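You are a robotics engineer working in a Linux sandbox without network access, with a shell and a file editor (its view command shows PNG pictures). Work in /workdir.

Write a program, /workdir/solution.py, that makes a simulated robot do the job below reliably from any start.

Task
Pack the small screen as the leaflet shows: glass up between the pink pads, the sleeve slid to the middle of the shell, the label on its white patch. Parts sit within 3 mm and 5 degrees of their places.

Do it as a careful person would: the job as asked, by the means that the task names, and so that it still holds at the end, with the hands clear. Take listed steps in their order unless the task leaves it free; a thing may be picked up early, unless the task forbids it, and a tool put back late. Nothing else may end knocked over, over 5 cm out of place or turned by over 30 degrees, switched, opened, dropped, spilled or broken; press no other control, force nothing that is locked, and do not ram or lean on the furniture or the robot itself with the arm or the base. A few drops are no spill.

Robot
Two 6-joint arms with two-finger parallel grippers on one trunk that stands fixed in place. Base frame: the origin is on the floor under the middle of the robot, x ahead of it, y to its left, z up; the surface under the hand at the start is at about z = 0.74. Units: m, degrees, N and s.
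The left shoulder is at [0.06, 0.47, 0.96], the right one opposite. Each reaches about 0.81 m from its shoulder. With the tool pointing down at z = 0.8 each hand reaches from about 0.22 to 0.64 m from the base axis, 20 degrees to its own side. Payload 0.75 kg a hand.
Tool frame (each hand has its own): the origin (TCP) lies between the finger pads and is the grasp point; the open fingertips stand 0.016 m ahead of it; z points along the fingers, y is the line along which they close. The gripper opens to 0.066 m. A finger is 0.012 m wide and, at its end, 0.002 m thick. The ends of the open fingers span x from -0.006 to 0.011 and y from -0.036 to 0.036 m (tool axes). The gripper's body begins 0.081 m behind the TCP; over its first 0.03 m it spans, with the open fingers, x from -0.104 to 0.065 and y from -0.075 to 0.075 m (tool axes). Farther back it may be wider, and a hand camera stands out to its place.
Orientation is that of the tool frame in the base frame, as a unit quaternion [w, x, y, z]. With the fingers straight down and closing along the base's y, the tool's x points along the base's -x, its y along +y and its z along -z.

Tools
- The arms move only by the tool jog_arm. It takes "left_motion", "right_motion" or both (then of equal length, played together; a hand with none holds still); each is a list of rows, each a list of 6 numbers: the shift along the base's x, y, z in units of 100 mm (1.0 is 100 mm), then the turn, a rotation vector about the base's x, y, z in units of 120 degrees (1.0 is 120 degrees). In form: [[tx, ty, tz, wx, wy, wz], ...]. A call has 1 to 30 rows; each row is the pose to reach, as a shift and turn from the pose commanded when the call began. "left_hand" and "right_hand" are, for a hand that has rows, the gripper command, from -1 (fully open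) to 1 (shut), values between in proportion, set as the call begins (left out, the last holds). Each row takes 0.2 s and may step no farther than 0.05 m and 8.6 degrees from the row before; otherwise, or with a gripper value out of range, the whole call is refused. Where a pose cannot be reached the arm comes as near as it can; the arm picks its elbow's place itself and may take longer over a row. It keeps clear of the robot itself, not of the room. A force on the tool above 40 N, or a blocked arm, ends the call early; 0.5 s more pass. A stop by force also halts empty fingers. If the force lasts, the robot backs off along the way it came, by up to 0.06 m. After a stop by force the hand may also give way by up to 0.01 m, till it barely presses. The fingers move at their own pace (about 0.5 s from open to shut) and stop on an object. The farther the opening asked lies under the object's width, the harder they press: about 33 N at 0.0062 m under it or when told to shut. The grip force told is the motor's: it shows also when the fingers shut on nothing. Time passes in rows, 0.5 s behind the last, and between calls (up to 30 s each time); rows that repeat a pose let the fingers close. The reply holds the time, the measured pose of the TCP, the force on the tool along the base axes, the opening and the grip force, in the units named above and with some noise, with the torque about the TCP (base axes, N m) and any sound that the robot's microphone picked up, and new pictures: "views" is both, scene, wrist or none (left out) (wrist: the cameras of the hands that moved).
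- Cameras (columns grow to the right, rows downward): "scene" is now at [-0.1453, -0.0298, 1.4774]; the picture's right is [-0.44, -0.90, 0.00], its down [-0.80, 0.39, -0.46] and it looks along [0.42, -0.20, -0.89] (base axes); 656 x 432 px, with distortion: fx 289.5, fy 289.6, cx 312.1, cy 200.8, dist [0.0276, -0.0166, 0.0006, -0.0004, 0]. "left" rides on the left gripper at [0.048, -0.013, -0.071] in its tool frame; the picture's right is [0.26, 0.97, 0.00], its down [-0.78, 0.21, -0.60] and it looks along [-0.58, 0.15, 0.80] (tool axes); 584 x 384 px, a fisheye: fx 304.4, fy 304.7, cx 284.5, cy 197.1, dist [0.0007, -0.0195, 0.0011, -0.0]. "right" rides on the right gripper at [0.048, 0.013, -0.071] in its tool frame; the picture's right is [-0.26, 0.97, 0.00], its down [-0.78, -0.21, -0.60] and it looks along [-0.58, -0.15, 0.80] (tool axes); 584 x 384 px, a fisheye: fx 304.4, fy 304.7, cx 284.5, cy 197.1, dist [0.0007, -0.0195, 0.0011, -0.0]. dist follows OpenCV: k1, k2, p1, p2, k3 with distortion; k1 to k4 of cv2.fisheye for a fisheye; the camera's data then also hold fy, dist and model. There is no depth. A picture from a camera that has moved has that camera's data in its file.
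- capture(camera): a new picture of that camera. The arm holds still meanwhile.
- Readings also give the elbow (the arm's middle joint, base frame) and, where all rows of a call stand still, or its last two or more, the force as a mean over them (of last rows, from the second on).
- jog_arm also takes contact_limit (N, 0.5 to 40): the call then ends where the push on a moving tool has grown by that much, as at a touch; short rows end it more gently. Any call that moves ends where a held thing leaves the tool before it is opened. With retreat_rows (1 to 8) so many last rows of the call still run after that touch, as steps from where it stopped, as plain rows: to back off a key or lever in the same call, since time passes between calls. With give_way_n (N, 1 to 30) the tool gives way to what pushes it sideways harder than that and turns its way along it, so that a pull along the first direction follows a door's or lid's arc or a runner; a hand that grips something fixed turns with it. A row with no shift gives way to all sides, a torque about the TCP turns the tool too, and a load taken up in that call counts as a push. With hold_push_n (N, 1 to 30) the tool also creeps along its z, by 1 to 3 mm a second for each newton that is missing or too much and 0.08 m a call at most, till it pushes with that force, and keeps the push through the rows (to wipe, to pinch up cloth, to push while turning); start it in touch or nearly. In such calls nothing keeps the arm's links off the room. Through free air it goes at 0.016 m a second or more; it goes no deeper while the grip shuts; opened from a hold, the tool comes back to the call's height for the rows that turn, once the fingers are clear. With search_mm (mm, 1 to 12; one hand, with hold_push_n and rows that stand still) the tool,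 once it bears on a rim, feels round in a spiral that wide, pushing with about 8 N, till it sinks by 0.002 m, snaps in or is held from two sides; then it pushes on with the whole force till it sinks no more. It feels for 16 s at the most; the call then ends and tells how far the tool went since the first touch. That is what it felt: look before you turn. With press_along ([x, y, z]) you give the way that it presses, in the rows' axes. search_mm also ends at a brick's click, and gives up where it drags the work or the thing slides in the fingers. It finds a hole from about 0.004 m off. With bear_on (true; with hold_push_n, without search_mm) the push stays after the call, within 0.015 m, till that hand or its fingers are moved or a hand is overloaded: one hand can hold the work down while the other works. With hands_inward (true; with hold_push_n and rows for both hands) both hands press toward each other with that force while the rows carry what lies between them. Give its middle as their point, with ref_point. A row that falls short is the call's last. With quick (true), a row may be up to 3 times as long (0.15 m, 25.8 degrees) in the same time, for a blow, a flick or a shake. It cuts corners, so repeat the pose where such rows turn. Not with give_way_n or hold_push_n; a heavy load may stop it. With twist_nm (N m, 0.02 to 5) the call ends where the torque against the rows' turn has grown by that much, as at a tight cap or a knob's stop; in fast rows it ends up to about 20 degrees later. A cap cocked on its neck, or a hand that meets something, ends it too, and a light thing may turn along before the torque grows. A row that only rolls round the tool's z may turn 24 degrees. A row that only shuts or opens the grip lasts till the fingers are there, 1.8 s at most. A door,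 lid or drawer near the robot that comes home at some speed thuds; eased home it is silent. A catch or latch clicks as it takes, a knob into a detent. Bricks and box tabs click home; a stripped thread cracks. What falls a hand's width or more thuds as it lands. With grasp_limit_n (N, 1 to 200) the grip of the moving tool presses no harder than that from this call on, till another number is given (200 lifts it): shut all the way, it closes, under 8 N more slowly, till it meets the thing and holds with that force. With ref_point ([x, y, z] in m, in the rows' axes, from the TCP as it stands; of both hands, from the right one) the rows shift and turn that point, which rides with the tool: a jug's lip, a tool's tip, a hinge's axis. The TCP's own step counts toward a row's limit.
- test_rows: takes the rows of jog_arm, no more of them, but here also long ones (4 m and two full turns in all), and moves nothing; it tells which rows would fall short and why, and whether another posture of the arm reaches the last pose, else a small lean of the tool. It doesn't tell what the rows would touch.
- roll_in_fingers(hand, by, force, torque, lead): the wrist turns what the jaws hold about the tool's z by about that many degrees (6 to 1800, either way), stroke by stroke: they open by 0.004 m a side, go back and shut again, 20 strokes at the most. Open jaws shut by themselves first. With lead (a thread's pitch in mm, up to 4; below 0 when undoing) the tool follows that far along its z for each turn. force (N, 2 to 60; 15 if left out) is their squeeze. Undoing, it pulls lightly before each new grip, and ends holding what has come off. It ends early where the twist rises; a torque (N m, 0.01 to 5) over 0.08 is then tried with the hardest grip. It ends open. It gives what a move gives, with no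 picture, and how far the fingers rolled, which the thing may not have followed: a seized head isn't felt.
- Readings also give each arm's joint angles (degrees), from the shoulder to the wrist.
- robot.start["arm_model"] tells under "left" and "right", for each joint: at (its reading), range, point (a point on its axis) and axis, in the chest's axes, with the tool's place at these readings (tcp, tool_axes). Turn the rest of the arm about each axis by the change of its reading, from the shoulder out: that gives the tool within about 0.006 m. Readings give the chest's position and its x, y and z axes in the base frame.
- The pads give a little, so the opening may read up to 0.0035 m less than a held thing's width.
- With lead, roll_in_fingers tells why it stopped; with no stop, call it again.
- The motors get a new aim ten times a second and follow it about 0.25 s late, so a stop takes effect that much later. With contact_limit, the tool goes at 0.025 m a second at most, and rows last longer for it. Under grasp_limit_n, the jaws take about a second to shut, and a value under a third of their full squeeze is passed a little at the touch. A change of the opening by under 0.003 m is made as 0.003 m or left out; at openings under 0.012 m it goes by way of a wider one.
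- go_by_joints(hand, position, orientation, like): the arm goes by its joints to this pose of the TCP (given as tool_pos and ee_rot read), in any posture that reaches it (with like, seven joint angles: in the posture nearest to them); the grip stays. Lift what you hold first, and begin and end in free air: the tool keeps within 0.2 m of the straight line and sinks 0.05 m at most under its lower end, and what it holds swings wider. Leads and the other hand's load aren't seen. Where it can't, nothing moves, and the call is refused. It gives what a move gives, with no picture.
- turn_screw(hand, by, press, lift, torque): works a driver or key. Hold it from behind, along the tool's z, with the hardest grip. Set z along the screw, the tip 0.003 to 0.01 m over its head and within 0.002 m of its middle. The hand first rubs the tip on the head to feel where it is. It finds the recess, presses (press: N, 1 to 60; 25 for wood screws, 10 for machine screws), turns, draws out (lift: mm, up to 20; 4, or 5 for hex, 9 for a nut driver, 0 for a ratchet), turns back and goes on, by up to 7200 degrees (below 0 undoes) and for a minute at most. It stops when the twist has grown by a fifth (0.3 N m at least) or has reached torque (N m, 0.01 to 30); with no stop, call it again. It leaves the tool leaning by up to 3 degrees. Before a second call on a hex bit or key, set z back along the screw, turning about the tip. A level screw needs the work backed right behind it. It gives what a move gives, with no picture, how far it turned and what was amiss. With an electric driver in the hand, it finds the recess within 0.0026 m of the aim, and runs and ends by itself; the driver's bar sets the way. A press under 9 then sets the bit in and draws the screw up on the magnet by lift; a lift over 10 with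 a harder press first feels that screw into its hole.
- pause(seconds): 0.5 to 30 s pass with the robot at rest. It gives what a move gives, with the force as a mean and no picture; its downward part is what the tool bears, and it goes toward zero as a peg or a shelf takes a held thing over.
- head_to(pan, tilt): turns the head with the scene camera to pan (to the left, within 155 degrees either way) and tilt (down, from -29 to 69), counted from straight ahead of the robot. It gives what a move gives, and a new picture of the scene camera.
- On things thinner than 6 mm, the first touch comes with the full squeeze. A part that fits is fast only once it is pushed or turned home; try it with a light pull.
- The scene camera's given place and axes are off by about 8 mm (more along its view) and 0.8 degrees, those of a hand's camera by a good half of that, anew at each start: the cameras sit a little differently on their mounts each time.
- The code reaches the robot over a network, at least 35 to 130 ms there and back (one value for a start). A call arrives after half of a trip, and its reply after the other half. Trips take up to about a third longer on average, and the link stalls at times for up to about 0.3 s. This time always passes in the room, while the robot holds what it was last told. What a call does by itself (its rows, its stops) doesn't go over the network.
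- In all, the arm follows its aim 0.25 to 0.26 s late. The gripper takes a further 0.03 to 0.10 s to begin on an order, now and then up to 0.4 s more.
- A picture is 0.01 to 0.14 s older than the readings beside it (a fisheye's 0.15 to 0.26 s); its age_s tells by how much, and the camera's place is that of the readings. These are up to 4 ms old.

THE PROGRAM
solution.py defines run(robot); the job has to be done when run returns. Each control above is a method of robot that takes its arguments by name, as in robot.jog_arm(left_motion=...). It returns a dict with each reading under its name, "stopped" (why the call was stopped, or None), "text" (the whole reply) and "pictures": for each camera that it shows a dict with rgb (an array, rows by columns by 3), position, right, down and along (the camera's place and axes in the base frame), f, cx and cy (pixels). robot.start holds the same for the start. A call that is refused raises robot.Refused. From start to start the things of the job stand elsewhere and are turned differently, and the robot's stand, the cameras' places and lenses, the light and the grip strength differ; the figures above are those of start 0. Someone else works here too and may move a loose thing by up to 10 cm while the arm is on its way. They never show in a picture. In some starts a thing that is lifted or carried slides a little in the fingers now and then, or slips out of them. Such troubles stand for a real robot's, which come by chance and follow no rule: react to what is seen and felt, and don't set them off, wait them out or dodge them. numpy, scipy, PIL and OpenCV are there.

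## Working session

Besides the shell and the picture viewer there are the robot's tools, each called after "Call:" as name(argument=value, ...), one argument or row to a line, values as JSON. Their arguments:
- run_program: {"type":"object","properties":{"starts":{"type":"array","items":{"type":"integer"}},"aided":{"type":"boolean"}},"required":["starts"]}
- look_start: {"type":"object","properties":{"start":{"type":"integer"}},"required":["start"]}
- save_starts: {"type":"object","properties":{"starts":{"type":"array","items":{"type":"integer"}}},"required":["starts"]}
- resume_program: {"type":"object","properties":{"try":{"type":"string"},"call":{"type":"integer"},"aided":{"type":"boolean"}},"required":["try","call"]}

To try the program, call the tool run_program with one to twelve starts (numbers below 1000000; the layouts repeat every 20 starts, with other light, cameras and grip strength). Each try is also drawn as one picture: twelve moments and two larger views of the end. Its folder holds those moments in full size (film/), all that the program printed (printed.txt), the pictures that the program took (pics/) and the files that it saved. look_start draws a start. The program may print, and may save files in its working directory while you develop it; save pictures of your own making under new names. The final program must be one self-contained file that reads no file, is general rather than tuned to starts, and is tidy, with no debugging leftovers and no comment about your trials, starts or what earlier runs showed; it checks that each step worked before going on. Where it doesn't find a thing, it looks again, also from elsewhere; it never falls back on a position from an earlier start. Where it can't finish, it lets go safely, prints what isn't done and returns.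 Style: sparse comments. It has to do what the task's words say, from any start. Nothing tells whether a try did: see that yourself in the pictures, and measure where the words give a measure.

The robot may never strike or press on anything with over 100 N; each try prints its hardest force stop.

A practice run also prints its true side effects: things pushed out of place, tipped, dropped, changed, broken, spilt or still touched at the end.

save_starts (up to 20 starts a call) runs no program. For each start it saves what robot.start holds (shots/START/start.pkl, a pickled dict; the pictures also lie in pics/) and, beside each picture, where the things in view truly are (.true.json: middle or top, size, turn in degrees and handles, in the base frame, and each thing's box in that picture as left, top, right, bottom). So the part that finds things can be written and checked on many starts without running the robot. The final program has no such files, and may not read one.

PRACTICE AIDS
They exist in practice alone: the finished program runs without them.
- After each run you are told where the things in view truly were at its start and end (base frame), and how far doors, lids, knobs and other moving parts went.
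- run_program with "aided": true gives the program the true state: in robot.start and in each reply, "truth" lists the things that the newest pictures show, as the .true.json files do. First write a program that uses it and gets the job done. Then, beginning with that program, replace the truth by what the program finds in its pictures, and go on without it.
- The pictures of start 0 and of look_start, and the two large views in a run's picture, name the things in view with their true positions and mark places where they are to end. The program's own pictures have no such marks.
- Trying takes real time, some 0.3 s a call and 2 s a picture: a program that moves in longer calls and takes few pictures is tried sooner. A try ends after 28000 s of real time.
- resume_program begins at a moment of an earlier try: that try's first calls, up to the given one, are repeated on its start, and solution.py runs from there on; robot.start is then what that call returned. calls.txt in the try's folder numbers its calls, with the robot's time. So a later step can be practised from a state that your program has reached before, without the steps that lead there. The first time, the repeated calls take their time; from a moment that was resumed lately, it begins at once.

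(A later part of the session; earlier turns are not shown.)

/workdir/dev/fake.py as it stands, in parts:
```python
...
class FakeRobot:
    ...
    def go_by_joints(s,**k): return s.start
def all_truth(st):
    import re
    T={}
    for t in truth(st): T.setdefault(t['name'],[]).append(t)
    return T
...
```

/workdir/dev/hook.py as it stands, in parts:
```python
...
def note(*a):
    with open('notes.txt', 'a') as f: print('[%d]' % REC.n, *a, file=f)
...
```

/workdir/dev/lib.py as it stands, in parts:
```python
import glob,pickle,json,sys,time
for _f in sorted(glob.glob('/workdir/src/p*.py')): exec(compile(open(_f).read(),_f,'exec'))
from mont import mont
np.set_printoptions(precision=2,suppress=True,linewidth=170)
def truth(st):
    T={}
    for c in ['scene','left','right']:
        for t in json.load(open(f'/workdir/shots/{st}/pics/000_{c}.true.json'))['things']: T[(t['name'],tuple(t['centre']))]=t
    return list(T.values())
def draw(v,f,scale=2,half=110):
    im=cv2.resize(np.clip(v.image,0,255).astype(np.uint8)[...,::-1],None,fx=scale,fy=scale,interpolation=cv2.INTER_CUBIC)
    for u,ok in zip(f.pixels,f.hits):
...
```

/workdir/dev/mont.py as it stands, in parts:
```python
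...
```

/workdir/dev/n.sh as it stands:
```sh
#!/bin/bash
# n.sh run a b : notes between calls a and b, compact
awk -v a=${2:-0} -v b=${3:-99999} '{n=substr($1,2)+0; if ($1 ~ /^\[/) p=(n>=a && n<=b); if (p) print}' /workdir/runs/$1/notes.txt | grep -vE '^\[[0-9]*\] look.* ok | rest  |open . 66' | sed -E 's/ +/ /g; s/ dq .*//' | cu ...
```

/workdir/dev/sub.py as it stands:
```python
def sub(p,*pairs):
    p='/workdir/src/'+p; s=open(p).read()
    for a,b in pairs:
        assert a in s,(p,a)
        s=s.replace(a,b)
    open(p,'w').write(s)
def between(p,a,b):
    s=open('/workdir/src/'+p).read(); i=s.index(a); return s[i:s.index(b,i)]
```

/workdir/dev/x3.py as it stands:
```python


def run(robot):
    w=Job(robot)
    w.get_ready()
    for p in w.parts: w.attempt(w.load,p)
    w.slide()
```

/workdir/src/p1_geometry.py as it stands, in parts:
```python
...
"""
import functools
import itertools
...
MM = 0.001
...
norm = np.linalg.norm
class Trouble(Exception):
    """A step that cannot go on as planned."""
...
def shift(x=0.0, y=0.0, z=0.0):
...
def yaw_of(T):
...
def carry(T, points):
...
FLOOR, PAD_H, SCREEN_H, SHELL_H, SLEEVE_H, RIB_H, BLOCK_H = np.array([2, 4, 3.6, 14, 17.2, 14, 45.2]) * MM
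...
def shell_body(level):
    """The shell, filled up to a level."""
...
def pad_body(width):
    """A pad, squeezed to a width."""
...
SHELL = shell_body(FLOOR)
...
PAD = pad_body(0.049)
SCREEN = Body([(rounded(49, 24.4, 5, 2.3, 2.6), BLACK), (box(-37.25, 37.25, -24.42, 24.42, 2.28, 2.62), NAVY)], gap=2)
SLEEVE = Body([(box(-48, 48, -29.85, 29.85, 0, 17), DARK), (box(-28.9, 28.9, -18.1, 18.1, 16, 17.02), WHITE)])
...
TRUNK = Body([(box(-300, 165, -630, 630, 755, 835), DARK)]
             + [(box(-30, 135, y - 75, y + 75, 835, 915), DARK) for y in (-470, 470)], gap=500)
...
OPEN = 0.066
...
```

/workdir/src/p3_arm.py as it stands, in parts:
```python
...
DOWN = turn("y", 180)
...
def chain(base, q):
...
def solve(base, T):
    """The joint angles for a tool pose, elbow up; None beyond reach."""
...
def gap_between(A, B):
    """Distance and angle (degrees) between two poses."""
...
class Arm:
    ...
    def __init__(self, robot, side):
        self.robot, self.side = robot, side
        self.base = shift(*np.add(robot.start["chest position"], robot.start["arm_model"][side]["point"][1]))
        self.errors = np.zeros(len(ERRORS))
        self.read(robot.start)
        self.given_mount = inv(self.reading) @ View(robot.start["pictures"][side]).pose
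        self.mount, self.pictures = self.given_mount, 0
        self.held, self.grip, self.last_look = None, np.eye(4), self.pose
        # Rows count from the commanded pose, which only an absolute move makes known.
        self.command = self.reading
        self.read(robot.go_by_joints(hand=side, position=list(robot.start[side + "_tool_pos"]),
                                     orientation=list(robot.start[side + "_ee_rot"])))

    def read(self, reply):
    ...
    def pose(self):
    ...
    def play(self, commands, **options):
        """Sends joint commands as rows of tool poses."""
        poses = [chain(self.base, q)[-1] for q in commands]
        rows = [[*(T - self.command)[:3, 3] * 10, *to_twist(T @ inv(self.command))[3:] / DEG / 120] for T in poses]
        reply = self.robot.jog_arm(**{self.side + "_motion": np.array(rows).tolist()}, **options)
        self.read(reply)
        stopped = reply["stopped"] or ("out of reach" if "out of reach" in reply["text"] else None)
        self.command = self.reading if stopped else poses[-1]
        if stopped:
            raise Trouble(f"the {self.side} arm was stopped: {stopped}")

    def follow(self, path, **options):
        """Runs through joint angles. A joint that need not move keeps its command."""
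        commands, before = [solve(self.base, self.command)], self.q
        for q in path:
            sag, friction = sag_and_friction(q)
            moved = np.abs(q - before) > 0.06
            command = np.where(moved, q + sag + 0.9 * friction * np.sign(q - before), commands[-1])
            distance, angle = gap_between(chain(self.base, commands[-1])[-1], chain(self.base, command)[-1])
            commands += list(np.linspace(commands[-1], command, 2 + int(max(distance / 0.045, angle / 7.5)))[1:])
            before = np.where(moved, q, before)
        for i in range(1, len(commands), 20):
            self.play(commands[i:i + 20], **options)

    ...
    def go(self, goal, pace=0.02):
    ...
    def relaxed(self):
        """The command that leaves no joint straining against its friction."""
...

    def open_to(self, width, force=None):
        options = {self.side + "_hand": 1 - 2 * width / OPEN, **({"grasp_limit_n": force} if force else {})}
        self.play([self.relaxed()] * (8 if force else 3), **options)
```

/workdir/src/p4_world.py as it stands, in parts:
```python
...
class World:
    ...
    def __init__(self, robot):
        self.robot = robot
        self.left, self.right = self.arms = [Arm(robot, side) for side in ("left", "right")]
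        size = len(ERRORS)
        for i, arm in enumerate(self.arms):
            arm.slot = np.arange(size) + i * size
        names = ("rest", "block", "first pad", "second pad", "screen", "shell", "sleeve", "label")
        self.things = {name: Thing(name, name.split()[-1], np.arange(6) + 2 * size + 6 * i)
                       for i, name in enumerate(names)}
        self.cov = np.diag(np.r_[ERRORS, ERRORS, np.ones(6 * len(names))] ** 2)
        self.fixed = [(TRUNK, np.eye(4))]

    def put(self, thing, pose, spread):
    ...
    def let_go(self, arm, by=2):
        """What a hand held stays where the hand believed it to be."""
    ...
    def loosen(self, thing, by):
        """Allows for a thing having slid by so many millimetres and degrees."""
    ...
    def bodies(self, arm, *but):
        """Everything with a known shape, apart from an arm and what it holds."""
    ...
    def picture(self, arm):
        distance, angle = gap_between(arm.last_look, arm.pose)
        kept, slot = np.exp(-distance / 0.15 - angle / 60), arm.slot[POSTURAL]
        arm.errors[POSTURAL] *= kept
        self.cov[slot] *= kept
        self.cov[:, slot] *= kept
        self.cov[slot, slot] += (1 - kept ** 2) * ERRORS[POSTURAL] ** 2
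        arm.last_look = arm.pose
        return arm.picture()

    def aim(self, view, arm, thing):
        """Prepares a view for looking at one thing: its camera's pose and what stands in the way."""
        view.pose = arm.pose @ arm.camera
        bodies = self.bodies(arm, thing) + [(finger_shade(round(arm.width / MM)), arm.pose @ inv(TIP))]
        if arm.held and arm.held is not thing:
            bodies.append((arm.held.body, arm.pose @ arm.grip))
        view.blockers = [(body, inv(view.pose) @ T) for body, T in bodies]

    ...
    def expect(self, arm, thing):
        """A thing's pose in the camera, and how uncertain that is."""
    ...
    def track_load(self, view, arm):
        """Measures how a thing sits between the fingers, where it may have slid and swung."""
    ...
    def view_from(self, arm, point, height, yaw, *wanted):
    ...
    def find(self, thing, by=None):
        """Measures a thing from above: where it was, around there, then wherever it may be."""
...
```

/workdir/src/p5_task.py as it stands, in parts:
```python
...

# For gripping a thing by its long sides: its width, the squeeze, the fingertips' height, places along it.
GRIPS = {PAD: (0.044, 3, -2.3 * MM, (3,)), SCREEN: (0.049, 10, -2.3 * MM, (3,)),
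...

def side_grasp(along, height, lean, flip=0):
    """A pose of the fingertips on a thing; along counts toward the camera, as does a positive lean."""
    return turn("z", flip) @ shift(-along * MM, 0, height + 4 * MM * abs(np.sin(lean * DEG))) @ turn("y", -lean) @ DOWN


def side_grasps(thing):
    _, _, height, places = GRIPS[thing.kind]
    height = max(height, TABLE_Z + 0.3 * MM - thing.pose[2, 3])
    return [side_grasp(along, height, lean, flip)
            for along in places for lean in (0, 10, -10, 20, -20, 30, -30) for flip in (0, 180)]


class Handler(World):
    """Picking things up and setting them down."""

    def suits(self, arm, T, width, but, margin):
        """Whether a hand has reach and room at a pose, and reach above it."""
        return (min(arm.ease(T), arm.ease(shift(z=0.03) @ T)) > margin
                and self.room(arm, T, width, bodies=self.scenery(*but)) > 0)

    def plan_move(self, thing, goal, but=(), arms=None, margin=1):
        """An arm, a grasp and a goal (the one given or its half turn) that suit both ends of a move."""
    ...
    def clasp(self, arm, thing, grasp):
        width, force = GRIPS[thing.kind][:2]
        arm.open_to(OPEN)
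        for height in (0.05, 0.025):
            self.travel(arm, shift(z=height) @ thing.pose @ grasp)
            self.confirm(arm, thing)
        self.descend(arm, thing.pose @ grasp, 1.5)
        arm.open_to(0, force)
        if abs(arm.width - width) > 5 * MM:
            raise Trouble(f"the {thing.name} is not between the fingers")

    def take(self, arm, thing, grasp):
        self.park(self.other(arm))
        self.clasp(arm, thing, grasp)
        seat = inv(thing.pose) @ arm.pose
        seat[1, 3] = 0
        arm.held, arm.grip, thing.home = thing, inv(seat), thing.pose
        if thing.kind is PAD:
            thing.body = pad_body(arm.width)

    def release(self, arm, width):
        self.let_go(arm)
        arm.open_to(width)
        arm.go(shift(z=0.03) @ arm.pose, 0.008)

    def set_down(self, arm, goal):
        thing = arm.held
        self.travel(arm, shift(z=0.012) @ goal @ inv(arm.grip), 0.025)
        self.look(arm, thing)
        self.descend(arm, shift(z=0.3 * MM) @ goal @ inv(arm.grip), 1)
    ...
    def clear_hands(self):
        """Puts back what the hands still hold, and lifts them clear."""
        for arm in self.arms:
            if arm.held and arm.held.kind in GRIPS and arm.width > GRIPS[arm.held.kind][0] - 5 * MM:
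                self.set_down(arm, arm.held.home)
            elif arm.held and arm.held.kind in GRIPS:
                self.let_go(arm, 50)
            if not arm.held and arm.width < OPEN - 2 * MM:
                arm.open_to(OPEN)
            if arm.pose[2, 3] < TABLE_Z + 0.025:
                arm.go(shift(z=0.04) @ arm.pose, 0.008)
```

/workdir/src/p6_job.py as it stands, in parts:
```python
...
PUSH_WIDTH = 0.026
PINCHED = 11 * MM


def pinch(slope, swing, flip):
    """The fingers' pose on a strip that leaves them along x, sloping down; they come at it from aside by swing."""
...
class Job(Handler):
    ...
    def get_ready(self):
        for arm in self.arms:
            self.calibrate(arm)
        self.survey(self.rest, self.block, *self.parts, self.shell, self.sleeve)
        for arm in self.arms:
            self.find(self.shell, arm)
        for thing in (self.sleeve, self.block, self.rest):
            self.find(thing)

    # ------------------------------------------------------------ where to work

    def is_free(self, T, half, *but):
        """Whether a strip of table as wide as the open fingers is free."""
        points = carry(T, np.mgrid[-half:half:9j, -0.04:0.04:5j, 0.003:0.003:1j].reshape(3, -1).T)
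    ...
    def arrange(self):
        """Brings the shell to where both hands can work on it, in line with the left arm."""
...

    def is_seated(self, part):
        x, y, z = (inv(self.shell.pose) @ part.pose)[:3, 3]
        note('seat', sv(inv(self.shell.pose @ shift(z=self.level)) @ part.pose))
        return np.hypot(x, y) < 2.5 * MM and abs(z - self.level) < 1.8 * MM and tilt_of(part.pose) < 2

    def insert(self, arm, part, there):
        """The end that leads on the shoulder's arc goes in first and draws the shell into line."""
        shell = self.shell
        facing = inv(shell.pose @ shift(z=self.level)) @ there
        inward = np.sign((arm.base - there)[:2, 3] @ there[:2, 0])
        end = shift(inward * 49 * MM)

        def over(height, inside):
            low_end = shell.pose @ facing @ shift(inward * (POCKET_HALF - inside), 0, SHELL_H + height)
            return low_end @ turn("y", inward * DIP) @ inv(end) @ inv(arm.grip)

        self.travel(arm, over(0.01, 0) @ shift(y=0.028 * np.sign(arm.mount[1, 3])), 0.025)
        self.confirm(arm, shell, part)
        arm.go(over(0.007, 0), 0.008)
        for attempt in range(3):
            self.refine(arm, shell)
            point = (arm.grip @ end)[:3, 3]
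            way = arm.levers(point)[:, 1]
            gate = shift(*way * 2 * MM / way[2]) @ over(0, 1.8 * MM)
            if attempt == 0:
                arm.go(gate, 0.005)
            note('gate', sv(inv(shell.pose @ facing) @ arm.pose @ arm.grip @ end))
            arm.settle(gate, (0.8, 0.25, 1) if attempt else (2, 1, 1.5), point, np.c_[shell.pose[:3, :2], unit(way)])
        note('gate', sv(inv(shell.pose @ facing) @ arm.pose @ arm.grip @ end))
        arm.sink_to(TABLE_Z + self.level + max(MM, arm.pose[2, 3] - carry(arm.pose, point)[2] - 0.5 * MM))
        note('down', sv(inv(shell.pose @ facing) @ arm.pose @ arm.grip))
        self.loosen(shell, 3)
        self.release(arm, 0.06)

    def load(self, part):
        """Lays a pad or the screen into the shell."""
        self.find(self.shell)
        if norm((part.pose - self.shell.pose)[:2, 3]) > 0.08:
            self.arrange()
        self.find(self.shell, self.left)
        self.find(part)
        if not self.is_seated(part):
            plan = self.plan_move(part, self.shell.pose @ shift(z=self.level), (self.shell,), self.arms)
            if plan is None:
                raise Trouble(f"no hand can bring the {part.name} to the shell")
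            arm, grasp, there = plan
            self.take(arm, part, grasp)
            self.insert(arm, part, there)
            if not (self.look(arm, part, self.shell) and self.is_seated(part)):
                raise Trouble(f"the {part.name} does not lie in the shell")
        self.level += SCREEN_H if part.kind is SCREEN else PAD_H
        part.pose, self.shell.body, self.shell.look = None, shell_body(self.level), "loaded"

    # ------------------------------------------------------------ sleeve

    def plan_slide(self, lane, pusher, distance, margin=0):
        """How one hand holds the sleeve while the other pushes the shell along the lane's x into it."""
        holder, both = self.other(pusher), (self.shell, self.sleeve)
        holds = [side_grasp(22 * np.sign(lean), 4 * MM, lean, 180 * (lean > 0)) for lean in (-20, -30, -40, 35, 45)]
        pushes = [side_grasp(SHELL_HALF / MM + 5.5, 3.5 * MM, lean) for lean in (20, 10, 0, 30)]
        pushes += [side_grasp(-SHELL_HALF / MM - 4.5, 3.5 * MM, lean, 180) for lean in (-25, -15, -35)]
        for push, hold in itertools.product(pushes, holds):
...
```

```bash
cd /workdir; dev/n.sh 026_start7 152 200; python - <<'E'
import pickle,numpy as np
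np.set_printoptions(precision=1,suppress=True,linewidth=200)
L=[l for l in pickle.load(open('runs/026_start7/log.pkl','rb')) if l[0] not in('dev','fit')]
for i in list(range(163,175))+[192,196,197]:
    n,k,o=L[i]
    print(i,n,np.array(o['left_tool_pos'])*1000,o['left_joint angles'],o['left_ft_force'],len(k.get('left_motion',[])), [l for l in o['text'].split('\n') if not l.startswith(('left_','right_','t:','chest','head','left joints'))][:2])
E
```

```text
[152] sink l 4 off -0.0 moved (2.7 0.9 2.4 | 0.1 0.1 0.1)
[159] l first pad q 1.00 n 71 d 279 chi 0.1 inn (1.1 -4.0 5.6 | -3.1 1.8 0.8) (381.7 228.9 754.6 | -1.7 0.6 177.2)
[159] l second pad q 1.00 n 197 d 227 chi 0.4 inn (-1.0 -0.5 -0.8 | 0.2 0.8 -0.6) (386.8 422.0 753.5 | 0.3 0.0 176.3)
[163] l second pad q 1.00 n 206 d 154 chi 0.2 inn (0.1 -0.0 -0.1 | -0.1 0.3 -0.1) (386.7 421.9 753.5 | 0.3 0.2 176.3)
[166] l second pad q 1.00 n 201 d 131 chi 0.3 inn (0.2 0.0 0.1 | 0.0 -0.0 0.0) (386.6 421.7 753.6 | 0.3 0.1 176.3)
[192] settle l 25 off (-20.3 -3.0 -7.8 | -1.9 -1.7 1.0)
[196] sink l 4 off 9.6 moved (2.0 -0.9 1.2 | -3.4 9.1 -1.3)
[197] open l 47.0 -> 48.0 f 0.0 moved [ 6.63 -2.82 9.9 ]
[198] load second pad q 1.00 n 100 inn (1.2 -5.6 2.4 | 0.0 0.1 -0.1) grip (-25.0 5.6 14.4 | 173.8 -8.0 1.3)
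[200] load second pad q 1.00 n 105 inn (5.3 0.4 -18.9 | 0.7 0.8 -0.4) grip (-30.8 5.4 32.9 | 173.0 -8.8 1.8)Traceback (most recent call last):
  File "<stdin>", line 6, in <module>
KeyError: 'left_tool_pos'
```

```bash
cd /workdir; python - <<'E'
import pickle,numpy as np
np.set_printoptions(precision=1,suppress=True,linewidth=200)
L=[l for l in pickle.load(open('runs/026_start7/log.pkl','rb')) if l[0] not in('dev','fit')]
for i in list(range(163,175))+[192,196,197]:
    n,k,o=L[i]
    if n=='capture': continue
    print(i,n,np.array(o['left_tool_pos'])*1000,o['left_joint angles'],o['left_ft_force'],len(k.get('left_motion',[])), [l[:150] for l in o['text'].split('\n') if not l.startswith(('left_','right_','t:','chest','head','left joints'))][:2])
E
cd dev; python show.py 026_start7 166 198 s=0.9 c=2
```

```text
164 jog_arm [393.1 411.1 801.4] [8.9, 16.9, 0.0, 122.7, 3.0, 40.6, 4.3] [-0.2, -0.3, 0.9] 4 []
165 jog_arm [392.9 411.2 801.3] [8.9, 17.0, 0.0, 122.7, 3.0, 40.6, 4.3] [0.3, -0.1, 1.8] 3 []
167 jog_arm [395.5 411.5 779.9] [8.9, 20.6, 0.0, 122.7, 2.8, 36.8, 4.9] [-0.1, 0.1, 1.4] 10 []
168 jog_arm [400.7 409.8 779.2] [8.9, 20.6, 0.0, 123.0, 3.5, 34.6, 4.6] [-0.5, -0.5, 1.0] 2 []
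169 jog_arm [390.1 413.7 778.7] [8.9, 20.6, 0.0, 123.0, 2.2, 37.7, 4.2] [0.4, -0.5, 0.4] 2 []
170 jog_arm [399.  410.7 778.2] [8.9, 20.6, 0.0, 123.0, 3.3, 35.0, 6.9] [0.2, 0.4, 1.3] 2 []
171 jog_arm [402.1 409.  778.6] [8.9, 20.7, 0.0, 123.0, 3.9, 34.0, 5.5] [0.2, -0.1, 0.5] 2 []
172 jog_arm [391.8 413.5 777.4] [8.7, 20.8, 0.0, 123.0, 2.8, 37.0, 3.3] [-2.0, -1.0, 1.0] 2 []
173 jog_arm [398.7 410.9 777.5] [8.7, 20.8, 0.0, 123.0, 3.7, 34.9, 5.7] [-0.7, 0.2, 1.1] 2 []
174 jog_arm [400.  412.8 777.5] [8.7, 20.8, 0.0, 123.0, 2.7, 34.6, 4.8] [-2.0, 0.7, 1.8] 2 []
192 jog_arm [408.1 409.4 779.5] [9.6, 21.3, 0.0, 121.3, 0.7, 35.4, 6.1] [-3.0, 0.6, 1.3] 2 []
196 jog_arm [407.6 405.6 777. ] [11.1, 26.0, 0.0, 113.7, -1.5, 47.9, 10.1] [-2.5, 0.1, 1.0] 6 []
197 jog_arm [414.1 402.1 786.7] [11.7, 26.0, 0.0, 110.9, -2.0, 51.6, 11.3] [-3.1, 0.7, 0.5] 8 []
[166, 198]
```

View /workdir/v/a.png

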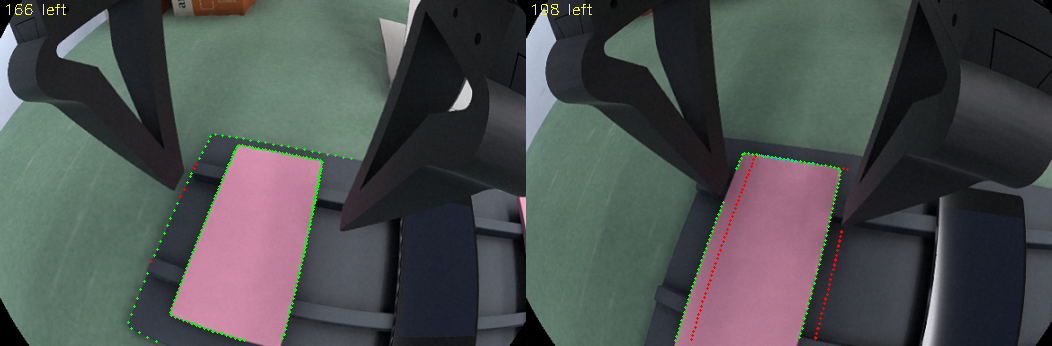

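```bash
cd /workdir; cat dev/jl.py; cd dev; python jl.py 026_start7 160 197 2>&1 | cut -c1-200 | head -50
```

```text
# jl.py run side a b : joint commands and readings per call
from lib import *
d=glob.glob('/workdir/runs/'+sys.argv[1])[0]; side=sys.argv[2]; a,b=map(int,sys.argv[3:5])
L=[l for l in pickle.load(open(d+'/log.pkl','rb')) if l[0] not in('dev','fit')]
st=L[0][2]; base=shift(*np.add(st["chest position"], st["arm_model"][side]["point"][1]))
def rd(r):
    q=np.delete(r[side+"_joint angles"],2)*SIGNS[side]; T=chain(base,q)[-1]; T[:3,3]=r[side+'_tool_pos']; return T
cmd=rd(st); pq=None
for n,(name,k,r) in enumerate(L[:b+1]):
    rows=k.get(side+'_motion')
    if rows:
        x=np.array(rows[-1]); T=cmd.copy(); T[:3,3]+=x[:3]/10; T[:3,:3]=cv2.Rodrigues(x[3:]*120*DEG)[0]@cmd[:3,:3]; cmd=T
    if side+'_tool_pos' not in r: continue
    if r.get('stopped') and rows: cmd=rd(r)
    q=solve(base,rd(r))
    if n>=a:
        c=solve(base,cmd); sag,fr=sag_and_friction(q)
        print(n,name[:4],len(rows or []),'t %.1f'%r['t'],'dq',(q-pq).round(2),'lead/fr',((c-q-sag)/fr).round(1),(np.array(r[side+'_tool_pos'])*1000).round(1),'w %.1f'%(r[side+'_width']*1000),np.round(r[side+'_ft_force'],1))
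    pq=q
Traceback (most recent call last):
  File "/workdir/dev/jl.py", line 3, in <module>
    d=glob.glob('/workdir/runs/'+sys.argv[1])[0]; side=sys.argv[2]; a,b=map(int,sys.argv[3:5])
                                                                    ^^^
ValueError: not enough values to unpack (expected 2, got 1)
```

```bash
cd /workdir/dev; python jl.py 026_start7 left 158 197 2>&1 | cut -c1-200 | head -42; python - <<'E'
import pickle
L=pickle.load(open('/workdir/runs/026_start7/log.pkl','rb'))
print(L[0][2]['arm_model']['left']['range'])
E
```

```text
158 jog_ 3 t 326.4 dq [ 0.    0.02 -0.02  0.    0.   -0.01] lead/fr [  3.7  -1.9   7.   -7.5 -15.8   6. ] [354.9 407.8 889.6] w 65.9 [ 1.3  0.1 -0.5]
160 jog_ 3 t 327.9 dq [-0.39 -0.07 -1.69  0.7   2.36 -0.99] lead/fr [  1.3   0.    4.7  -6.2 -12.7   3.8] [357.4 407.1 897.3] w 65.9 [-3.1  1.9 -0.1]
161 jog_ 6 t 329.8 dq [  1.53  13.99  -1.92  -0.6  -13.08   5.52] lead/fr [  4.5   0.6   4.7 -12.6 -14.4   9.7] [393.2 409.2 825.6] w 65.9 [-1.1  0.2  0.9]
162 jog_ 3 t 331.0 dq [ 0.01  0.04 -0.04 -0.    0.2   0.01] lead/fr [  4.4  -1.3   6.6 -12.6 -15.3   9.7] [392.7 409.3 825.5] w 65.9 [ 2.4 -0.1 -1.2]
164 jog_ 4 t 332.7 dq [ 0.25  3.42  1.07 -0.1  -4.79  0.45] lead/fr [  3.4   1.2   6.2 -11.3 -15.7   7.6] [393.1 411.1 801.4] w 65.9 [-0.2 -0.3  0.9]
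165 jog_ 3 t 333.9 dq [ 0.01  0.03 -0.03  0.01  0.1   0.  ] lead/fr [  3.4   1.1   6.3 -11.3 -16.2   7.6] [392.9 411.2 801.3] w 65.9 [ 0.3 -0.1  1.8]
167 jog_ 10 t 336.8 dq [-0.04  3.59  0.01  0.2  -3.81 -0.64] lead/fr [  3.5   1.5   6.2 -13.4 -16.   10.8] [395.5 411.5 779.9] w 65.9 [-0.1  0.1  1.4]
168 jog_ 2 t 337.8 dq [ 0.03 -0.02  0.3  -0.7  -2.18  0.33] lead/fr [  3.4   1.6   5.4 -16.8 -16.4  10.3] [400.7 409.8 779.2] w 65.9 [-0.5 -0.5  1. ]
169 jog_ 2 t 338.9 dq [-0.    0.04  0.04  1.29  3.01  0.4 ] lead/fr [  3.4   1.5   5.3 -11.8 -15.1  10.2] [390.1 413.7 778.7] w 65.9 [ 0.4 -0.5  0.4]
170 jog_ 2 t 339.9 dq [ 0.05  0.06  0.06 -1.11 -2.82 -2.63] lead/fr [  3.2   1.4   5.2 -15.5 -15.4   8.2] [399.  410.7 778.2] w 65.9 [0.2 0.4 1.3]
171 jog_ 2 t 340.9 dq [-0.03 -0.03 -0.03 -0.59 -0.84  1.35] lead/fr [  3.3   1.4   5.3 -16.3 -15.1  11.1] [402.1 409.  778.6] w 65.9 [ 0.2 -0.1  0.5]
172 jog_ 2 t 342.0 dq [0.19 0.16 0.01 1.1  2.93 2.2 ] lead/fr [  2.6   1.1   5.2 -10.  -14.6   7.1] [391.8 413.5 777.4] w 65.9 [-2. -1.  1.]
173 jog_ 2 t 343.1 dq [-0.   -0.02  0.04 -0.9  -2.12 -2.4 ] lead/fr [  2.6   1.1   5.1 -11.5 -15.7   6.3] [398.7 410.9 777.5] w 65.9 [-0.7  0.2  1.1]
174 jog_ 2 t 344.1 dq [ 0.01 -0.   -0.01  1.   -0.29  0.91] lead/fr [  2.6   1.2   5.2  -9.1 -18.    9. ] [400.  412.8 777.5] w 65.9 [-2.   0.7  1.8]
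175 jog_ 2 t 345.4 dq [-0.09  0.02 -0.03 -0.79  3.42  0.1 ] lead/fr [  2.9   1.1   5.2 -12.2 -17.1   9.5] [388.1 411.9 777.6] w 65.9 [-2.4  0.1  1.4]
176 jog_ 2 t 346.4 dq [-0.01  0.04 -0.08  0.8  -2.96 -1.31] lead/fr [  2.9   1.1   5.4  -7.3 -17.8   5.9] [399.  412.3 777.5] w 65.9 [-1.3 -0.1  0.1]
177 jog_ 2 t 347.4 dq [ 0.    0.08 -0.02  1.4   2.94 -0.3 ] lead/fr [  2.9   0.9   5.5 -12.8 -14.7  12. ] [389.1 416.5 777.1] w 65.9 [-2.5  0.3  0.4]
178 jog_ 2 t 348.4 dq [ 0.04  0.    0.07 -2.21 -2.47 -1.45] lead/fr [  2.8   0.9   5.3 -12.6 -17.8   6.6] [396.6 411.2 776.9] w 65.9 [-2.5  0.   0.6]
179 jog_ 2 t 349.5 dq [-0.03  0.06 -0.14  1.32  3.47  1.95] lead/fr [  2.9   0.8   5.7 -12.  -17.4  10.8] [385.7 415.  777.1] w 65.9 [-1.2 -0.7  0.9]
180 jog_ 2 t 350.5 dq [ 0.   -0.01 -0.03  1.09 -3.86  1.21] lead/fr [  2.9   0.8   5.7  -9.9 -17.2   8.1] [399.6 415.5 777. ] w 65.9 [ 1.2  0.5 -0.1]
181 jog_ 2 t 351.5 dq [ 0.01  0.03 -0.04 -2.    3.2  -2.49] lead/fr [  2.9   0.7   5.8 -13.1 -16.    6.1] [388.2 412.8 777.1] w 65.9 [ 0.  -0.9  0.5]
182 jog_ 2 t 352.6 dq [-0.   -0.04  0.08  1.5  -3.24  1.1 ] lead/fr [  2.9   0.8   5.6 -13.6 -16.5  10.7] [399.3 414.6 776.9] w 65.9 [-0.4 -0.5  0.9]
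183 jog_ 2 t 353.6 dq [-0.92  0.01  0.87  1.1   2.72 -1.41] lead/fr [  1.5   1.2   5.7 -10.  -13.6   6.4] [382.7 414.  774.3] w 65.9 [0.2 0.1 1.4]
184 jog_ 2 t 354.6 dq [-0.02  0.1  -0.03 -2.3  -2.17 -1.42] lead/fr [  1.5   1.    5.8 -14.5 -17.5   6.4] [389.4 408.1 773.7] w 65.9 [-1.6  0.6  1.5]
185 jog_ 2 t 355.7 dq [ 0.02  0.03 -0.01  1.2   2.88  1.93] lead/fr [  1.4   0.9   5.8 -10.9 -14.4   9.2] [379.8 412.1 773.8] w 65.9 [0.7 0.  0.2]
186 jog_ 2 t 356.7 dq [ 0.   -0.04  0.04  0.81 -2.49 -1.01] lead/fr [  1.4   1.    5.7  -7.3 -19.3   4.6] [388.5 412.5 773.6] w 65.9 [-0.2  0.   0.6]
187 jog_ 2 t 357.8 dq [ 0.    0.07 -0.07 -2.09  2.91 -0.11] lead/fr [  1.4   0.9   5.9 -11.7 -14.5   7.9] [378.2 409.5 773.9] w 65.9 [-0.2 -1.1  0.1]
188 jog_ 2 t 358.8 dq [-0.06 -0.07  0.02  1.   -3.05  1.94] lead/fr [  1.7   1.    5.8  -9.  -18.2   8.2] [389.  409.8 773.8] w 65.9 [0.9 0.1 0.6]
189 jog_ 2 t 359.8 dq [ 0.06  0.05 -2.13  1.    3.29 -1.44] lead/fr [  3.2   1.6   4.4  -9.1 -16.4   6.5] [394.1 411.2 780.2] w 65.9 [-2.5  0.7  0.9]
190 jog_ 2 t 360.9 dq [ 0.    0.03 -0.13 -2.01 -3.61 -1.19] lead/fr [  3.2   1.6   4.7 -13.5 -18.2   5.4] [406.8 405.1 780.5] w 65.9 [-2.3 -0.2  1. ]
191 jog_ 2 t 361.9 dq [ 0.05  0.   -0.03  1.1   3.33  1.54] lead/fr [  3.    1.6   4.8 -10.  -16.7   9.8] [395.9 409.2 780.5] w 65.9 [-3.3  0.2  0.8]
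192 jog_ 2 t 362.9 dq [-0.05  0.19 -0.03  1.1  -3.56  0.96] lead/fr [  3.2   1.2   4.8 -10.  -17.7   8.9] [408.1 409.4 779.5] w 65.9 [-3.   0.6  1.3]
193 jog_ 9 t 365.3 dq [-0.47  1.49 -1.93  0.7   3.13 -1.37] lead/fr [  1.7   1.3   4.8  -6.3 -15.7   6.2] [406.9 408.1 776.4] w 65.9 [-2.   0.9  1.9]
194 jog_ 7 t 367.4 dq [-0.36  1.09 -1.8   0.4   3.21 -0.76] lead/fr [  1.3   1.3   4.5  -3.7 -16.1   3.5] [405.7 407.  775.7] w 65.9 [-2.6  1.3  2.3]
195 jog_ 7 t 369.4 dq [-0.18  1.27 -1.89  0.6   3.02 -0.78] lead/fr [  0.6   0.9   4.7  -5.5 -15.1   3.5] [405.5 407.5 774.4] w 65.9 [-2.8  1.   2. ]
196 jog_ 6 t 371.2 dq [-0.47  0.88 -2.26  0.49  3.38 -1.06] lead/fr [  1.7   0.9   5.6  -4.4 -16.9   4.8] [407.6 405.6 777. ] w 65.9 [-2.5  0.1  1. ]
197 jog_ 8 t 373.5 dq [-0.6  -0.03 -2.59  0.5   3.52 -1.21] lead/fr [  2.1   0.1   6.5  -4.6 -17.6   5.5] [414.1 402.1 786.7] w 48.0 [-3.1  0.7  0.5]
[[-175.0, 175.0], [-104.0, 70.0], [0.0, 0.0], [2.0, 178.0], [-175.0, 175.0], [-105.0, 126.0], [-175.0, 175.0]]
```

```bash
cd /workdir; grep -nE "seat|TROUBLE|down " runs/023_start2/notes.txt runs/022_start2/notes.txt | cut -c1-150 | head -30
```

```text
runs/023_start2/notes.txt:42:[62] seat (-63.9 126.5 11.6 | -0.5 -0.7 -142.0)
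runs/023_start2/notes.txt:71:[121] down (-3.2 0.3 6.5 | -0.7 -4.3 0.6)
runs/023_start2/notes.txt:76:[124] seat (0.8 0.8 -0.4 | 0.6 0.3 0.4)
runs/023_start2/notes.txt:84:[130] seat (-112.9 204.2 7.8 | -0.5 -0.8 -143.1)
runs/023_start2/notes.txt:112:[175] down (-1.1 0.2 10.1 | 0.6 -4.3 0.5)
runs/023_start2/notes.txt:117:[178] seat (-0.5 -0.1 5.5 | 0.4 0.6 0.1)
runs/023_start2/notes.txt:118:[178] TROUBLE the screen does not lie in the shell
runs/023_start2/notes.txt:129:[184] seat (0.2 0.1 2.1 | 11.6 1.3 0.6)
runs/023_start2/notes.txt:130:[184] TROUBLE no hand can bring the screen to the shell
runs/023_start2/notes.txt:138:[189] seat (0.2 0.3 1.6 | 11.7 1.8 0.9)
runs/023_start2/notes.txt:139:[189] TROUBLE no hand can bring the screen to the shell
runs/023_start2/notes.txt:146:[194] seat (0.2 0.3 1.8 | 11.4 2.2 1.2)
runs/023_start2/notes.txt:147:[194] TROUBLE no hand can bring the screen to the shell
runs/023_start2/notes.txt:155:[202] seat (0.1 0.3 1.6 | 11.4 2.5 1.3)
runs/023_start2/notes.txt:156:[202] TROUBLE no hand can bring the screen to the shell
runs/023_start2/notes.txt:164:[209] seat (0.1 0.4 1.4 | 11.5 2.6 1.3)
runs/023_start2/notes.txt:165:[209] TROUBLE no hand can bring the screen to the shell
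runs/022_start2/notes.txt:42:[60] seat (-64.5 126.9 11.8 | -0.4 -0.6 -141.9)
runs/022_start2/notes.txt:57:[80] TROUBLE the first pad and the shell are not both in view
```

```bash
cd /workdir/dev; python show.py 023_start2 123 177 181 183 s=1.6 c=2 raw crop=130,100,460,384 g=0.8
```

```text
[124, 178, 181, 182]
```

View /workdir/v/a.png

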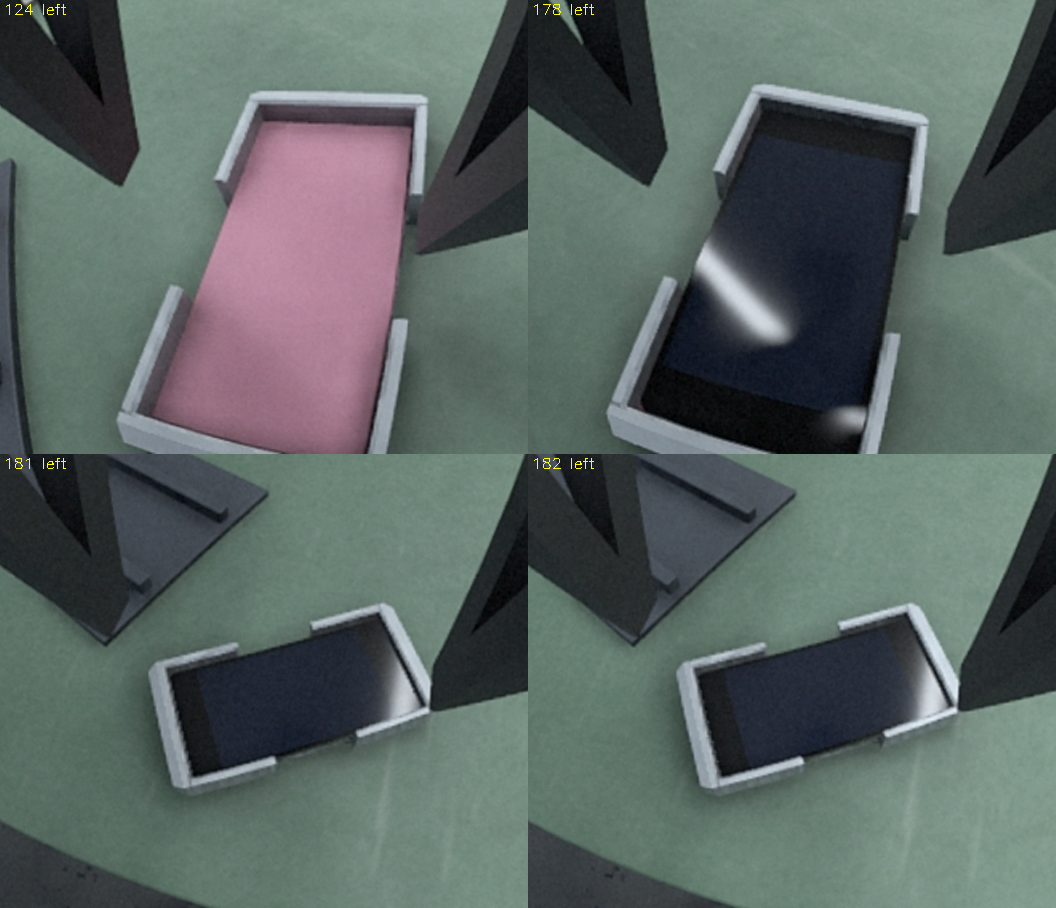

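```bash
cd /workdir; cat > /tmp/e1.py <<'E'
exec(open('/workdir/dev/sub.py').read())
sub('p3_arm.py',
('''        # Rows count from the commanded pose, which only an absolute move makes known.
        self.command = self.reading
        self.read(robot.go_by_joints(hand=side, position=list(robot.start[side + "_tool_pos"]),
                                     orientation=list(robot.start[side + "_ee_rot"])))
''','''        self.anchor()

    def anchor(self):
        """Rows count from the commanded pose, which only an absolute move makes known."""
        self.command = chain(self.base, self.relaxed())[-1]
        orientation = np.roll(Rotation.from_matrix(self.command[:3, :3]).as_quat(), 1)
        try:
            self.read(self.robot.go_by_joints(hand=self.side, position=self.command[:3, 3].tolist(),
                                              orientation=orientation.tolist()))
        except self.robot.Refused:
            self.command = self.reading
'''),
(between('p3_arm.py','        reply = self.robot.jog_arm(**{self.side + "_motion"','    def follow'),
'''        reply = self.robot.jog_arm(**{self.side + "_motion": np.round(rows, 6).tolist()}, **options)
        self.read(reply)
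        self.command = poses[-1]
        if reply["stopped"] or "out of reach" in reply["text"]:
            self.anchor()
            raise Trouble(f"the {self.side} arm was stopped: {reply['stopped'] or 'out of reach'}")

'''),
(between('p3_arm.py','    def open_to','\n        self.play([self.relaxed()] * (8')+'''
        self.play([self.relaxed()] * (8 if force else 3), **options)''',
'''    def open_to(self, width, force=None):
        """Moving fingers shake the joints loose, so these are first relieved."""
        options = {self.side + "_hand": 1 - 2 * width / OPEN}
        if force:
            self.play([self.relaxed()])
            self.play([solve(self.base, self.command)] * 5, grasp_limit_n=force, **options)
        else:
            self.play([self.relaxed()] * 3, **options)'''))
sub('p5_task.py',
(between('p5_task.py','# For gripping a thing','def side_grasp('),
'''# For gripping a thing by its long sides: its width in the grip, the opening to ask for, the most force,
# the fingertips' heights and their places along it (mm).
Grip = collections.namedtuple("Grip", "width opening force heights places")
GRIPS = {PAD: Grip(0.046, 0.046, 5, (-2.5, -1, 0.4, 1.8), (3, 20, -14)),
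         SCREEN: Grip(0.049, 0, 10, (-2.5, -1, 0.4, 1.8), (3, 20, -14)),
         SHELL: Grip(0.056, 0, 10, (4,), (26, -26)), SLEEVE: Grip(0.059, 0, 6, (4,), (10, -20))}


'''),
(between('p5_task.py','def side_grasps','class Handler'),
'''def side_grasps(thing):
    grip = GRIPS[thing.kind]
    return [side_grasp(along, height * MM, lean, flip) for along in grip.places
            for lean in (0, 10, -10, 20, -20, 30, -30) for height in grip.heights for flip in (0, 180)]


def holds(arm, thing):
    return arm.width > GRIPS[thing.kind].width - 5 * MM and arm.squeeze > 0.4


'''),
('''        width, force = GRIPS[thing.kind][:2]
''',''),
('''        arm.open_to(0, force)
        if abs(arm.width - width) > 5 * MM:
''','''        grip = GRIPS[thing.kind]
        arm.open_to(grip.opening, grip.force)
        if abs(arm.width - grip.width) > 5 * MM:
'''),
('''            thing.body = pad_body(arm.width)
''','''            thing.body = pad_body(arm.width)
        arm.go(shift(z=0.012) @ arm.pose, 0.008)
        self.check_load(arm)

    def check_load(self, arm):
        """Measures the load, and gives it up if it is no longer between the fingers."""
        thing, before = arm.held, arm.grip
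        seen = self.track_load(self.picture(arm), arm)
        if not (gap_between(before, arm.grip)[0] < 6 * MM and (seen or holds(arm, thing))):
            raise Trouble(f"the {thing.name} has slipped")
'''),
(between('p5_task.py','            if arm.held and arm.held.kind in GRIPS and','            if not arm.held and'),
'''            if arm.held and arm.held.kind in GRIPS and holds(arm, arm.held):
                self.set_down(arm, arm.held.home)
            elif arm.held and arm.held.kind in GRIPS:
                self.let_go(arm, 50)
'''))
sub('p1_geometry.py',('import functools','import collections\nimport functools'))
sub('p6_job.py',
(between('p6_job.py','    def is_seated','    def insert'),
'''    def is_seated(self, arm, part):
        """Whether the pocket shows the part's colour, and the whole rim lies bare around it."""
        shell, unseen = self.shell, list(RIM)
        for height, swing in ((0.05, 0), (0.07, 60), (0.07, -60), (0.1, 0)):
            yaw = yaw_of(arm.pose @ DOWN)
            if not self.view_from(arm, shell.pose[:3, 3], height, yaw + swing, shell):
                continue
            view, T = self.last_view, self.expect(arm, shell)[0]
            self.aim(view, arm, shell, part)
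            inside = carry(T, np.mgrid[-44:45:4, -20:21:4, 4:5].reshape(3, -1).T * MM + [0, 0, self.level])
            share = sum(view.share(colour, inside)[0] for colour in (("pink",) if part.kind is PAD else ("dark",)))
            rims = [view.share("grey", carry(T, strip)) for strip in unseen]
            note('seat', part.name, 'share %.2f' % share, ' '.join('%.2f/%d' % r for r in rims))
            if share < 0.5 or any(count > 5 and bare < 0.3 for bare, count in rims):
                return False
            unseen = [strip for strip, (bare, count) in zip(unseen, rims) if count <= 5 or bare < 0.75]
            if not unseen:
                return True
        return False

'''),
('''PINCHED = 11 * MM
''','''PINCHED = 11 * MM
RIM = ([np.linspace((x, -20, 14), (x, 20, 14), 12) * MM for x in (-51, 51)]
       + [np.linspace((20 * end, y, 14), (48 * end, y, 14), 12) * MM for end in (-1, 1) for y in (-26.2, 26.2)])
'''),
('''        self.loosen(shell, 3)
        self.release(arm, 0.06)
''','''        self.loosen(shell, 3)
        shell.look = "loaded"
        self.release(arm, 0.06)
        arm.open_to(OPEN)
'''),
(between('p6_job.py','        self.find(self.shell)\n        if norm(','    # ------------------------------------------------------------ sleeve'),
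'''        shell = self.shell
        near = part.pose is not None and norm((part.pose - shell.pose)[:2, 3]) < 0.08
        self.find(shell, self.left if self.spot is not None else None)
        if not (near and self.is_seated(self.left, part)):
            if not near:
                self.arrange()
            self.find(part)
            plan = self.plan_move(part, shell.pose @ shift(z=self.level), (shell,), self.arms)
            if plan is None:
                raise Trouble(f"no hand can bring the {part.name} to the shell")
            arm, grasp, there = plan
            self.take(arm, part, grasp)
            self.insert(arm, part, there)
            if not self.is_seated(arm, part):
                raise Trouble(f"the {part.name} does not lie in the shell")
        self.level += SCREEN_H if part.kind is SCREEN else PAD_H
        part.pose, shell.body = None, shell_body(self.level)

'''),
('''        for thing in (self.sleeve, self.block, self.rest):
            self.find(thing)
''','''        for thing in (self.sleeve, self.block, self.rest):
            self.find(thing)
        first, _, second = self.parts
        if first.pose is not None and second.pose is not None and first.pose[1, 3] > second.pose[1, 3]:
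            first.name, second.name = second.name, first.name
            self.parts.reverse()
'''))
sub('p4_world.py',
('def aim(self, view, arm, thing):','def aim(self, view, arm, thing, *but):'),
('bodies = self.bodies(arm, thing) + [(finger','bodies = self.bodies(arm, thing, *but) + [(finger'),
('''        arm.last_look = arm.pose
        return arm.picture()''','''        arm.last_look = arm.pose
        self.last_view = arm.picture()
        return self.last_view'''),
('''        self.fixed = [(TRUNK, np.eye(4))]
''','''        self.fixed, self.last_view = [(TRUNK, np.eye(4))], None
'''))
E
python /tmp/e1.py && ./build.sh dev/x3.py dev/hook.py; cat dev/r2.py; cat dev/fake.py; python - <<'E'
import json,glob
for s in range(20):
    f=glob.glob(f'/workdir/shots/{s}/**/*scene*.true.json',recursive=True)
    if not f: f=glob.glob(f'/workdir/shots/{s}/*scene*true.json')
    d=json.load(open(f[0])); d=d if isinstance(d,list) else d.get('things',d)
    print(s,' | '.join('%s %.2f %.2f %d'%(t['name'].split()[-1][:6],*(t.get('middle') or t.get('top'))[:2],t.get('turn',t.get('turned',0))) for t in d if any(k in t['name'] for k in ('rest','shell','card sl','block','leaflet'))))
E
```

```text
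1401 solution.py
from fake import *
import fake
fake.World=Job
def note(*a): pass
for st in range(20):
    w=fake_world(st); w.find=lambda *a:None; out=[]
    w.move=lambda t,g: out.append((g,w.plan_move(t,g)))
    t=time.time()
    try: w.arrange()
    except Trouble as e: print(st,e); continue
    if not out: print(st,'stays',w.shell.pose[:2,3]); continue
    g,(a,gr,th)=out[0]; w.shell.pose=th
    h,p=w.plan_slide(g@LANE,w.left,LANE[0,3])
    print(st,g[:2,3],round(yaw_of(g)),a.side,'lean %.0f %.0f'%(180-tilt_of(h),180-tilt_of(p)),[w.plan_move(q,th@shift(z=FLOOR),(w.shell,),w.arms) is not None for q in w.parts],'%.1fs'%(time.time()-t))
from lib import *
class FakeRobot:
    def __init__(s,st): s.start=pickle.load(open(f'/workdir/shots/{st}/start.pkl','rb'))
    def go_by_joints(s,**k): return s.start
def all_truth(st):
    import re
    T={}
    for t in truth(st): T.setdefault(t['name'],[]).append(t)
    return T
def fake_world(st):
    w=World(FakeRobot(st)); T=all_truth(st); th=w.things
    def P(t,z=TABLE_Z,dy=0): return flat(t['centre'][0],t['centre'][1],t['yaw']+dy,z)
    th['shell'].pose=P(T['moulded screen shell'][0]); th['sleeve'].pose=P(T['card sleeve'][0]); th['block'].pose=P(T['label block'][0],dy=90)
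    s=T['small phone screen'][0]; th['screen'].pose=P(s,0.754); th['rest'].pose=P(s)
    th['first pad'].pose=th['screen'].pose@shift(y=-0.095); th['second pad'].pose=th['screen'].pose@shift(y=0.095)
    if 'sleeve leaflet' in T: w.fixed.append((LEAFLET,P(T['sleeve leaflet'][0],dy=90)@shift(-0.0965)))
    for a in w.arms: a.q=a.angles_for(w.parking(a))
    return wTraceback (most recent call last):
  File "<stdin>", line 6, in <module>
  File "<stdin>", line 6, in <genexpr>
TypeError: 'NoneType' object is not subscriptable
```

```bash
cd /workdir/dev; python - <<'E'
from fake import *
for st in range(20):
    T=all_truth(st)
    print(st,' | '.join('%s %.2f %5.2f %4d'%(k.split()[-1][:6],*T[k][0]['centre'][:2],T[k][0]['yaw']) for k in ('small phone screen','moulded screen shell','card sleeve','label block','sleeve leaflet') if k in T))
E
timeout 900 python r2.py
```

```text
0 screen 0.41  0.12   17 | shell 0.39 -0.14 -178 | sleeve 0.43 -0.28  -21 | block 0.32 -0.39  -70 | leafle 0.68 -0.01  -80
1 screen 0.35  0.12   21 | shell 0.25 -0.13    9 | sleeve 0.39 -0.14    5 | block 0.46 -0.36  -92 | leafle 0.61  0.01  -92
2 screen 0.43  0.22  -22 | shell 0.36 -0.06 -175 | sleeve 0.43 -0.24  -26 | block 0.44 -0.42  -79 | leafle 0.69 -0.03  -86
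3 screen 0.38  0.29   -3 | shell 0.49  0.02 -139 | sleeve 0.38 -0.14  142 | block 0.59 -0.33  -82
4 screen 0.42  0.16   12 | shell 0.44 -0.07  -48 | sleeve 0.28 -0.12 -118 | block 0.34 -0.38 -100 | leafle 0.67 -0.16  -77
5 screen 0.42  0.22   -1 | shell 0.44 -0.03   22 | sleeve 0.35 -0.16  -28 | block 0.42 -0.41  -83 | leafle 0.67  0.08  -81
6 screen 0.35  0.17  -14 | shell 0.35 -0.10  144 | sleeve 0.45 -0.28  -82 | block 0.33 -0.39  -89 | leafle 0.61 -0.06  -92
7 screen 0.38  0.32   -4 | shell 0.36  0.05  158 | sleeve 0.34 -0.09  146 | block 0.48 -0.22  -52 | leafle 0.59  0.11  -95
8 screen 0.28  0.35   27 | shell 0.25  0.10  -78 | sleeve 0.35 -0.09   32 | block 0.47 -0.28  -85 | leafle 0.60  0.15  -89
9 screen 0.58  0.19  -50 | shell 0.45 -0.03 -167 | sleeve 0.33 -0.16 -142 | block 0.36 -0.33 -101 | leafle 0.64 -0.16 -140
10 screen 0.33  0.21    3 | shell 0.48 -0.07 -166 | sleeve 0.35 -0.22   70 | block 0.44 -0.38 -115 | leafle 0.71  0.01  -77
11 screen 0.35  0.11  -14 | shell 0.34 -0.21 -145 | sleeve 0.48 -0.36  124 | block 0.36 -0.47 -101 | leafle 0.59 -0.07  -89
12 screen 0.33  0.22    3 | shell 0.38 -0.03  167 | sleeve 0.43 -0.22 -169 | block 0.55 -0.32 -124 | leafle 0.63  0.08  -70
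13 screen 0.29  0.21   14 | shell 0.38 -0.08   12 | sleeve 0.34 -0.24  -62 | block 0.37 -0.42 -108 | leafle 0.63 -0.06 -105
14 screen 0.33  0.26    6 | shell 0.36  0.03  177 | sleeve 0.32 -0.07   16 | block 0.52 -0.25  -82 | leafle 0.60  0.03  -79
15 screen 0.30  0.17    3 | shell 0.34 -0.07   44 | sleeve 0.32 -0.20   16 | block 0.48 -0.39  -82 | leafle 0.63 -0.10  -80
16 screen 0.39  0.22   -5 | shell 0.49 -0.05    8 | sleeve 0.36 -0.09   97 | block 0.37 -0.40 -111 | leafle 0.69 -0.03  -82
17 screen 0.42  0.23   10 | shell 0.41 -0.09  123 | sleeve 0.45 -0.25  -35 | block 0.37 -0.41  -95 | leafle 0.70 -0.04  -83
18 screen 0.26  0.25    4 | shell 0.29 -0.05 -152 | sleeve 0.42 -0.17 -108 | block 0.34 -0.32  -53 | leafle 0.62  0.05  -92
19 screen 0.39  0.11    2 | shell 0.40 -0.20  -68 | sleeve 0.35 -0.39   76 | block 0.48 -0.48  -89 | leafle 0.67 -0.08  -80
0 [ 0.3  -0.03] -64 right lean 20 20 [True, True, True] 1.0s
1 [ 0.26 -0.03] -88 right lean 20 20 [True, True, True] 1.2s
2 [0.32 0.01] -61 right lean 20 20 [True, True, True] 0.7s
3 [0.32 0.01] -61 right lean 20 20 [True, True, True] 0.7s
4 [0.32 0.01] -60 right lean 20 20 [True, True, True] 0.3s
5 [0.32 0.01] -61 right lean 20 20 [True, True, True] 0.8s
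6 [ 0.3  -0.07] -66 right lean 20 20 [True, True, True] 0.2s
7 [0.28 0.05] -82 left lean 20 20 [True, True, True] 2.2s
8 [0.28 0.01] -84 left lean 20 20 [True, True, True] 2.0s
9 [0.3  0.01] -72 right lean 20 20 [True, True, True] 1.4s
10 [ 0.3  -0.03] -64 right lean 20 20 [True, True, True] 0.2s
11 there is no room to work in
12 [ 0.3  -0.03] -64 right lean 20 20 [True, True, True] 0.2s
13 [ 0.3  -0.03] -64 right lean 20 20 [True, True, True] 0.1s
14 [0.4  0.01] -64 left lean 20 20 [True, True, True] 0.1s
15 [ 0.3  -0.07] -66 right lean 20 20 [True, True, True] 0.2s
16 [0.26 0.01] -87 right lean 20 20 [True, True, True] 0.6s
17 [0.32 0.01] -61 right lean 20 20 [True, True, True] 0.8s
18 [0.32 0.01] -61 right lean 20 20 [True, True, True] 0.6s
19 [0.26 0.01] -87 right lean 20 20 [True, True, True] 0.5s
```

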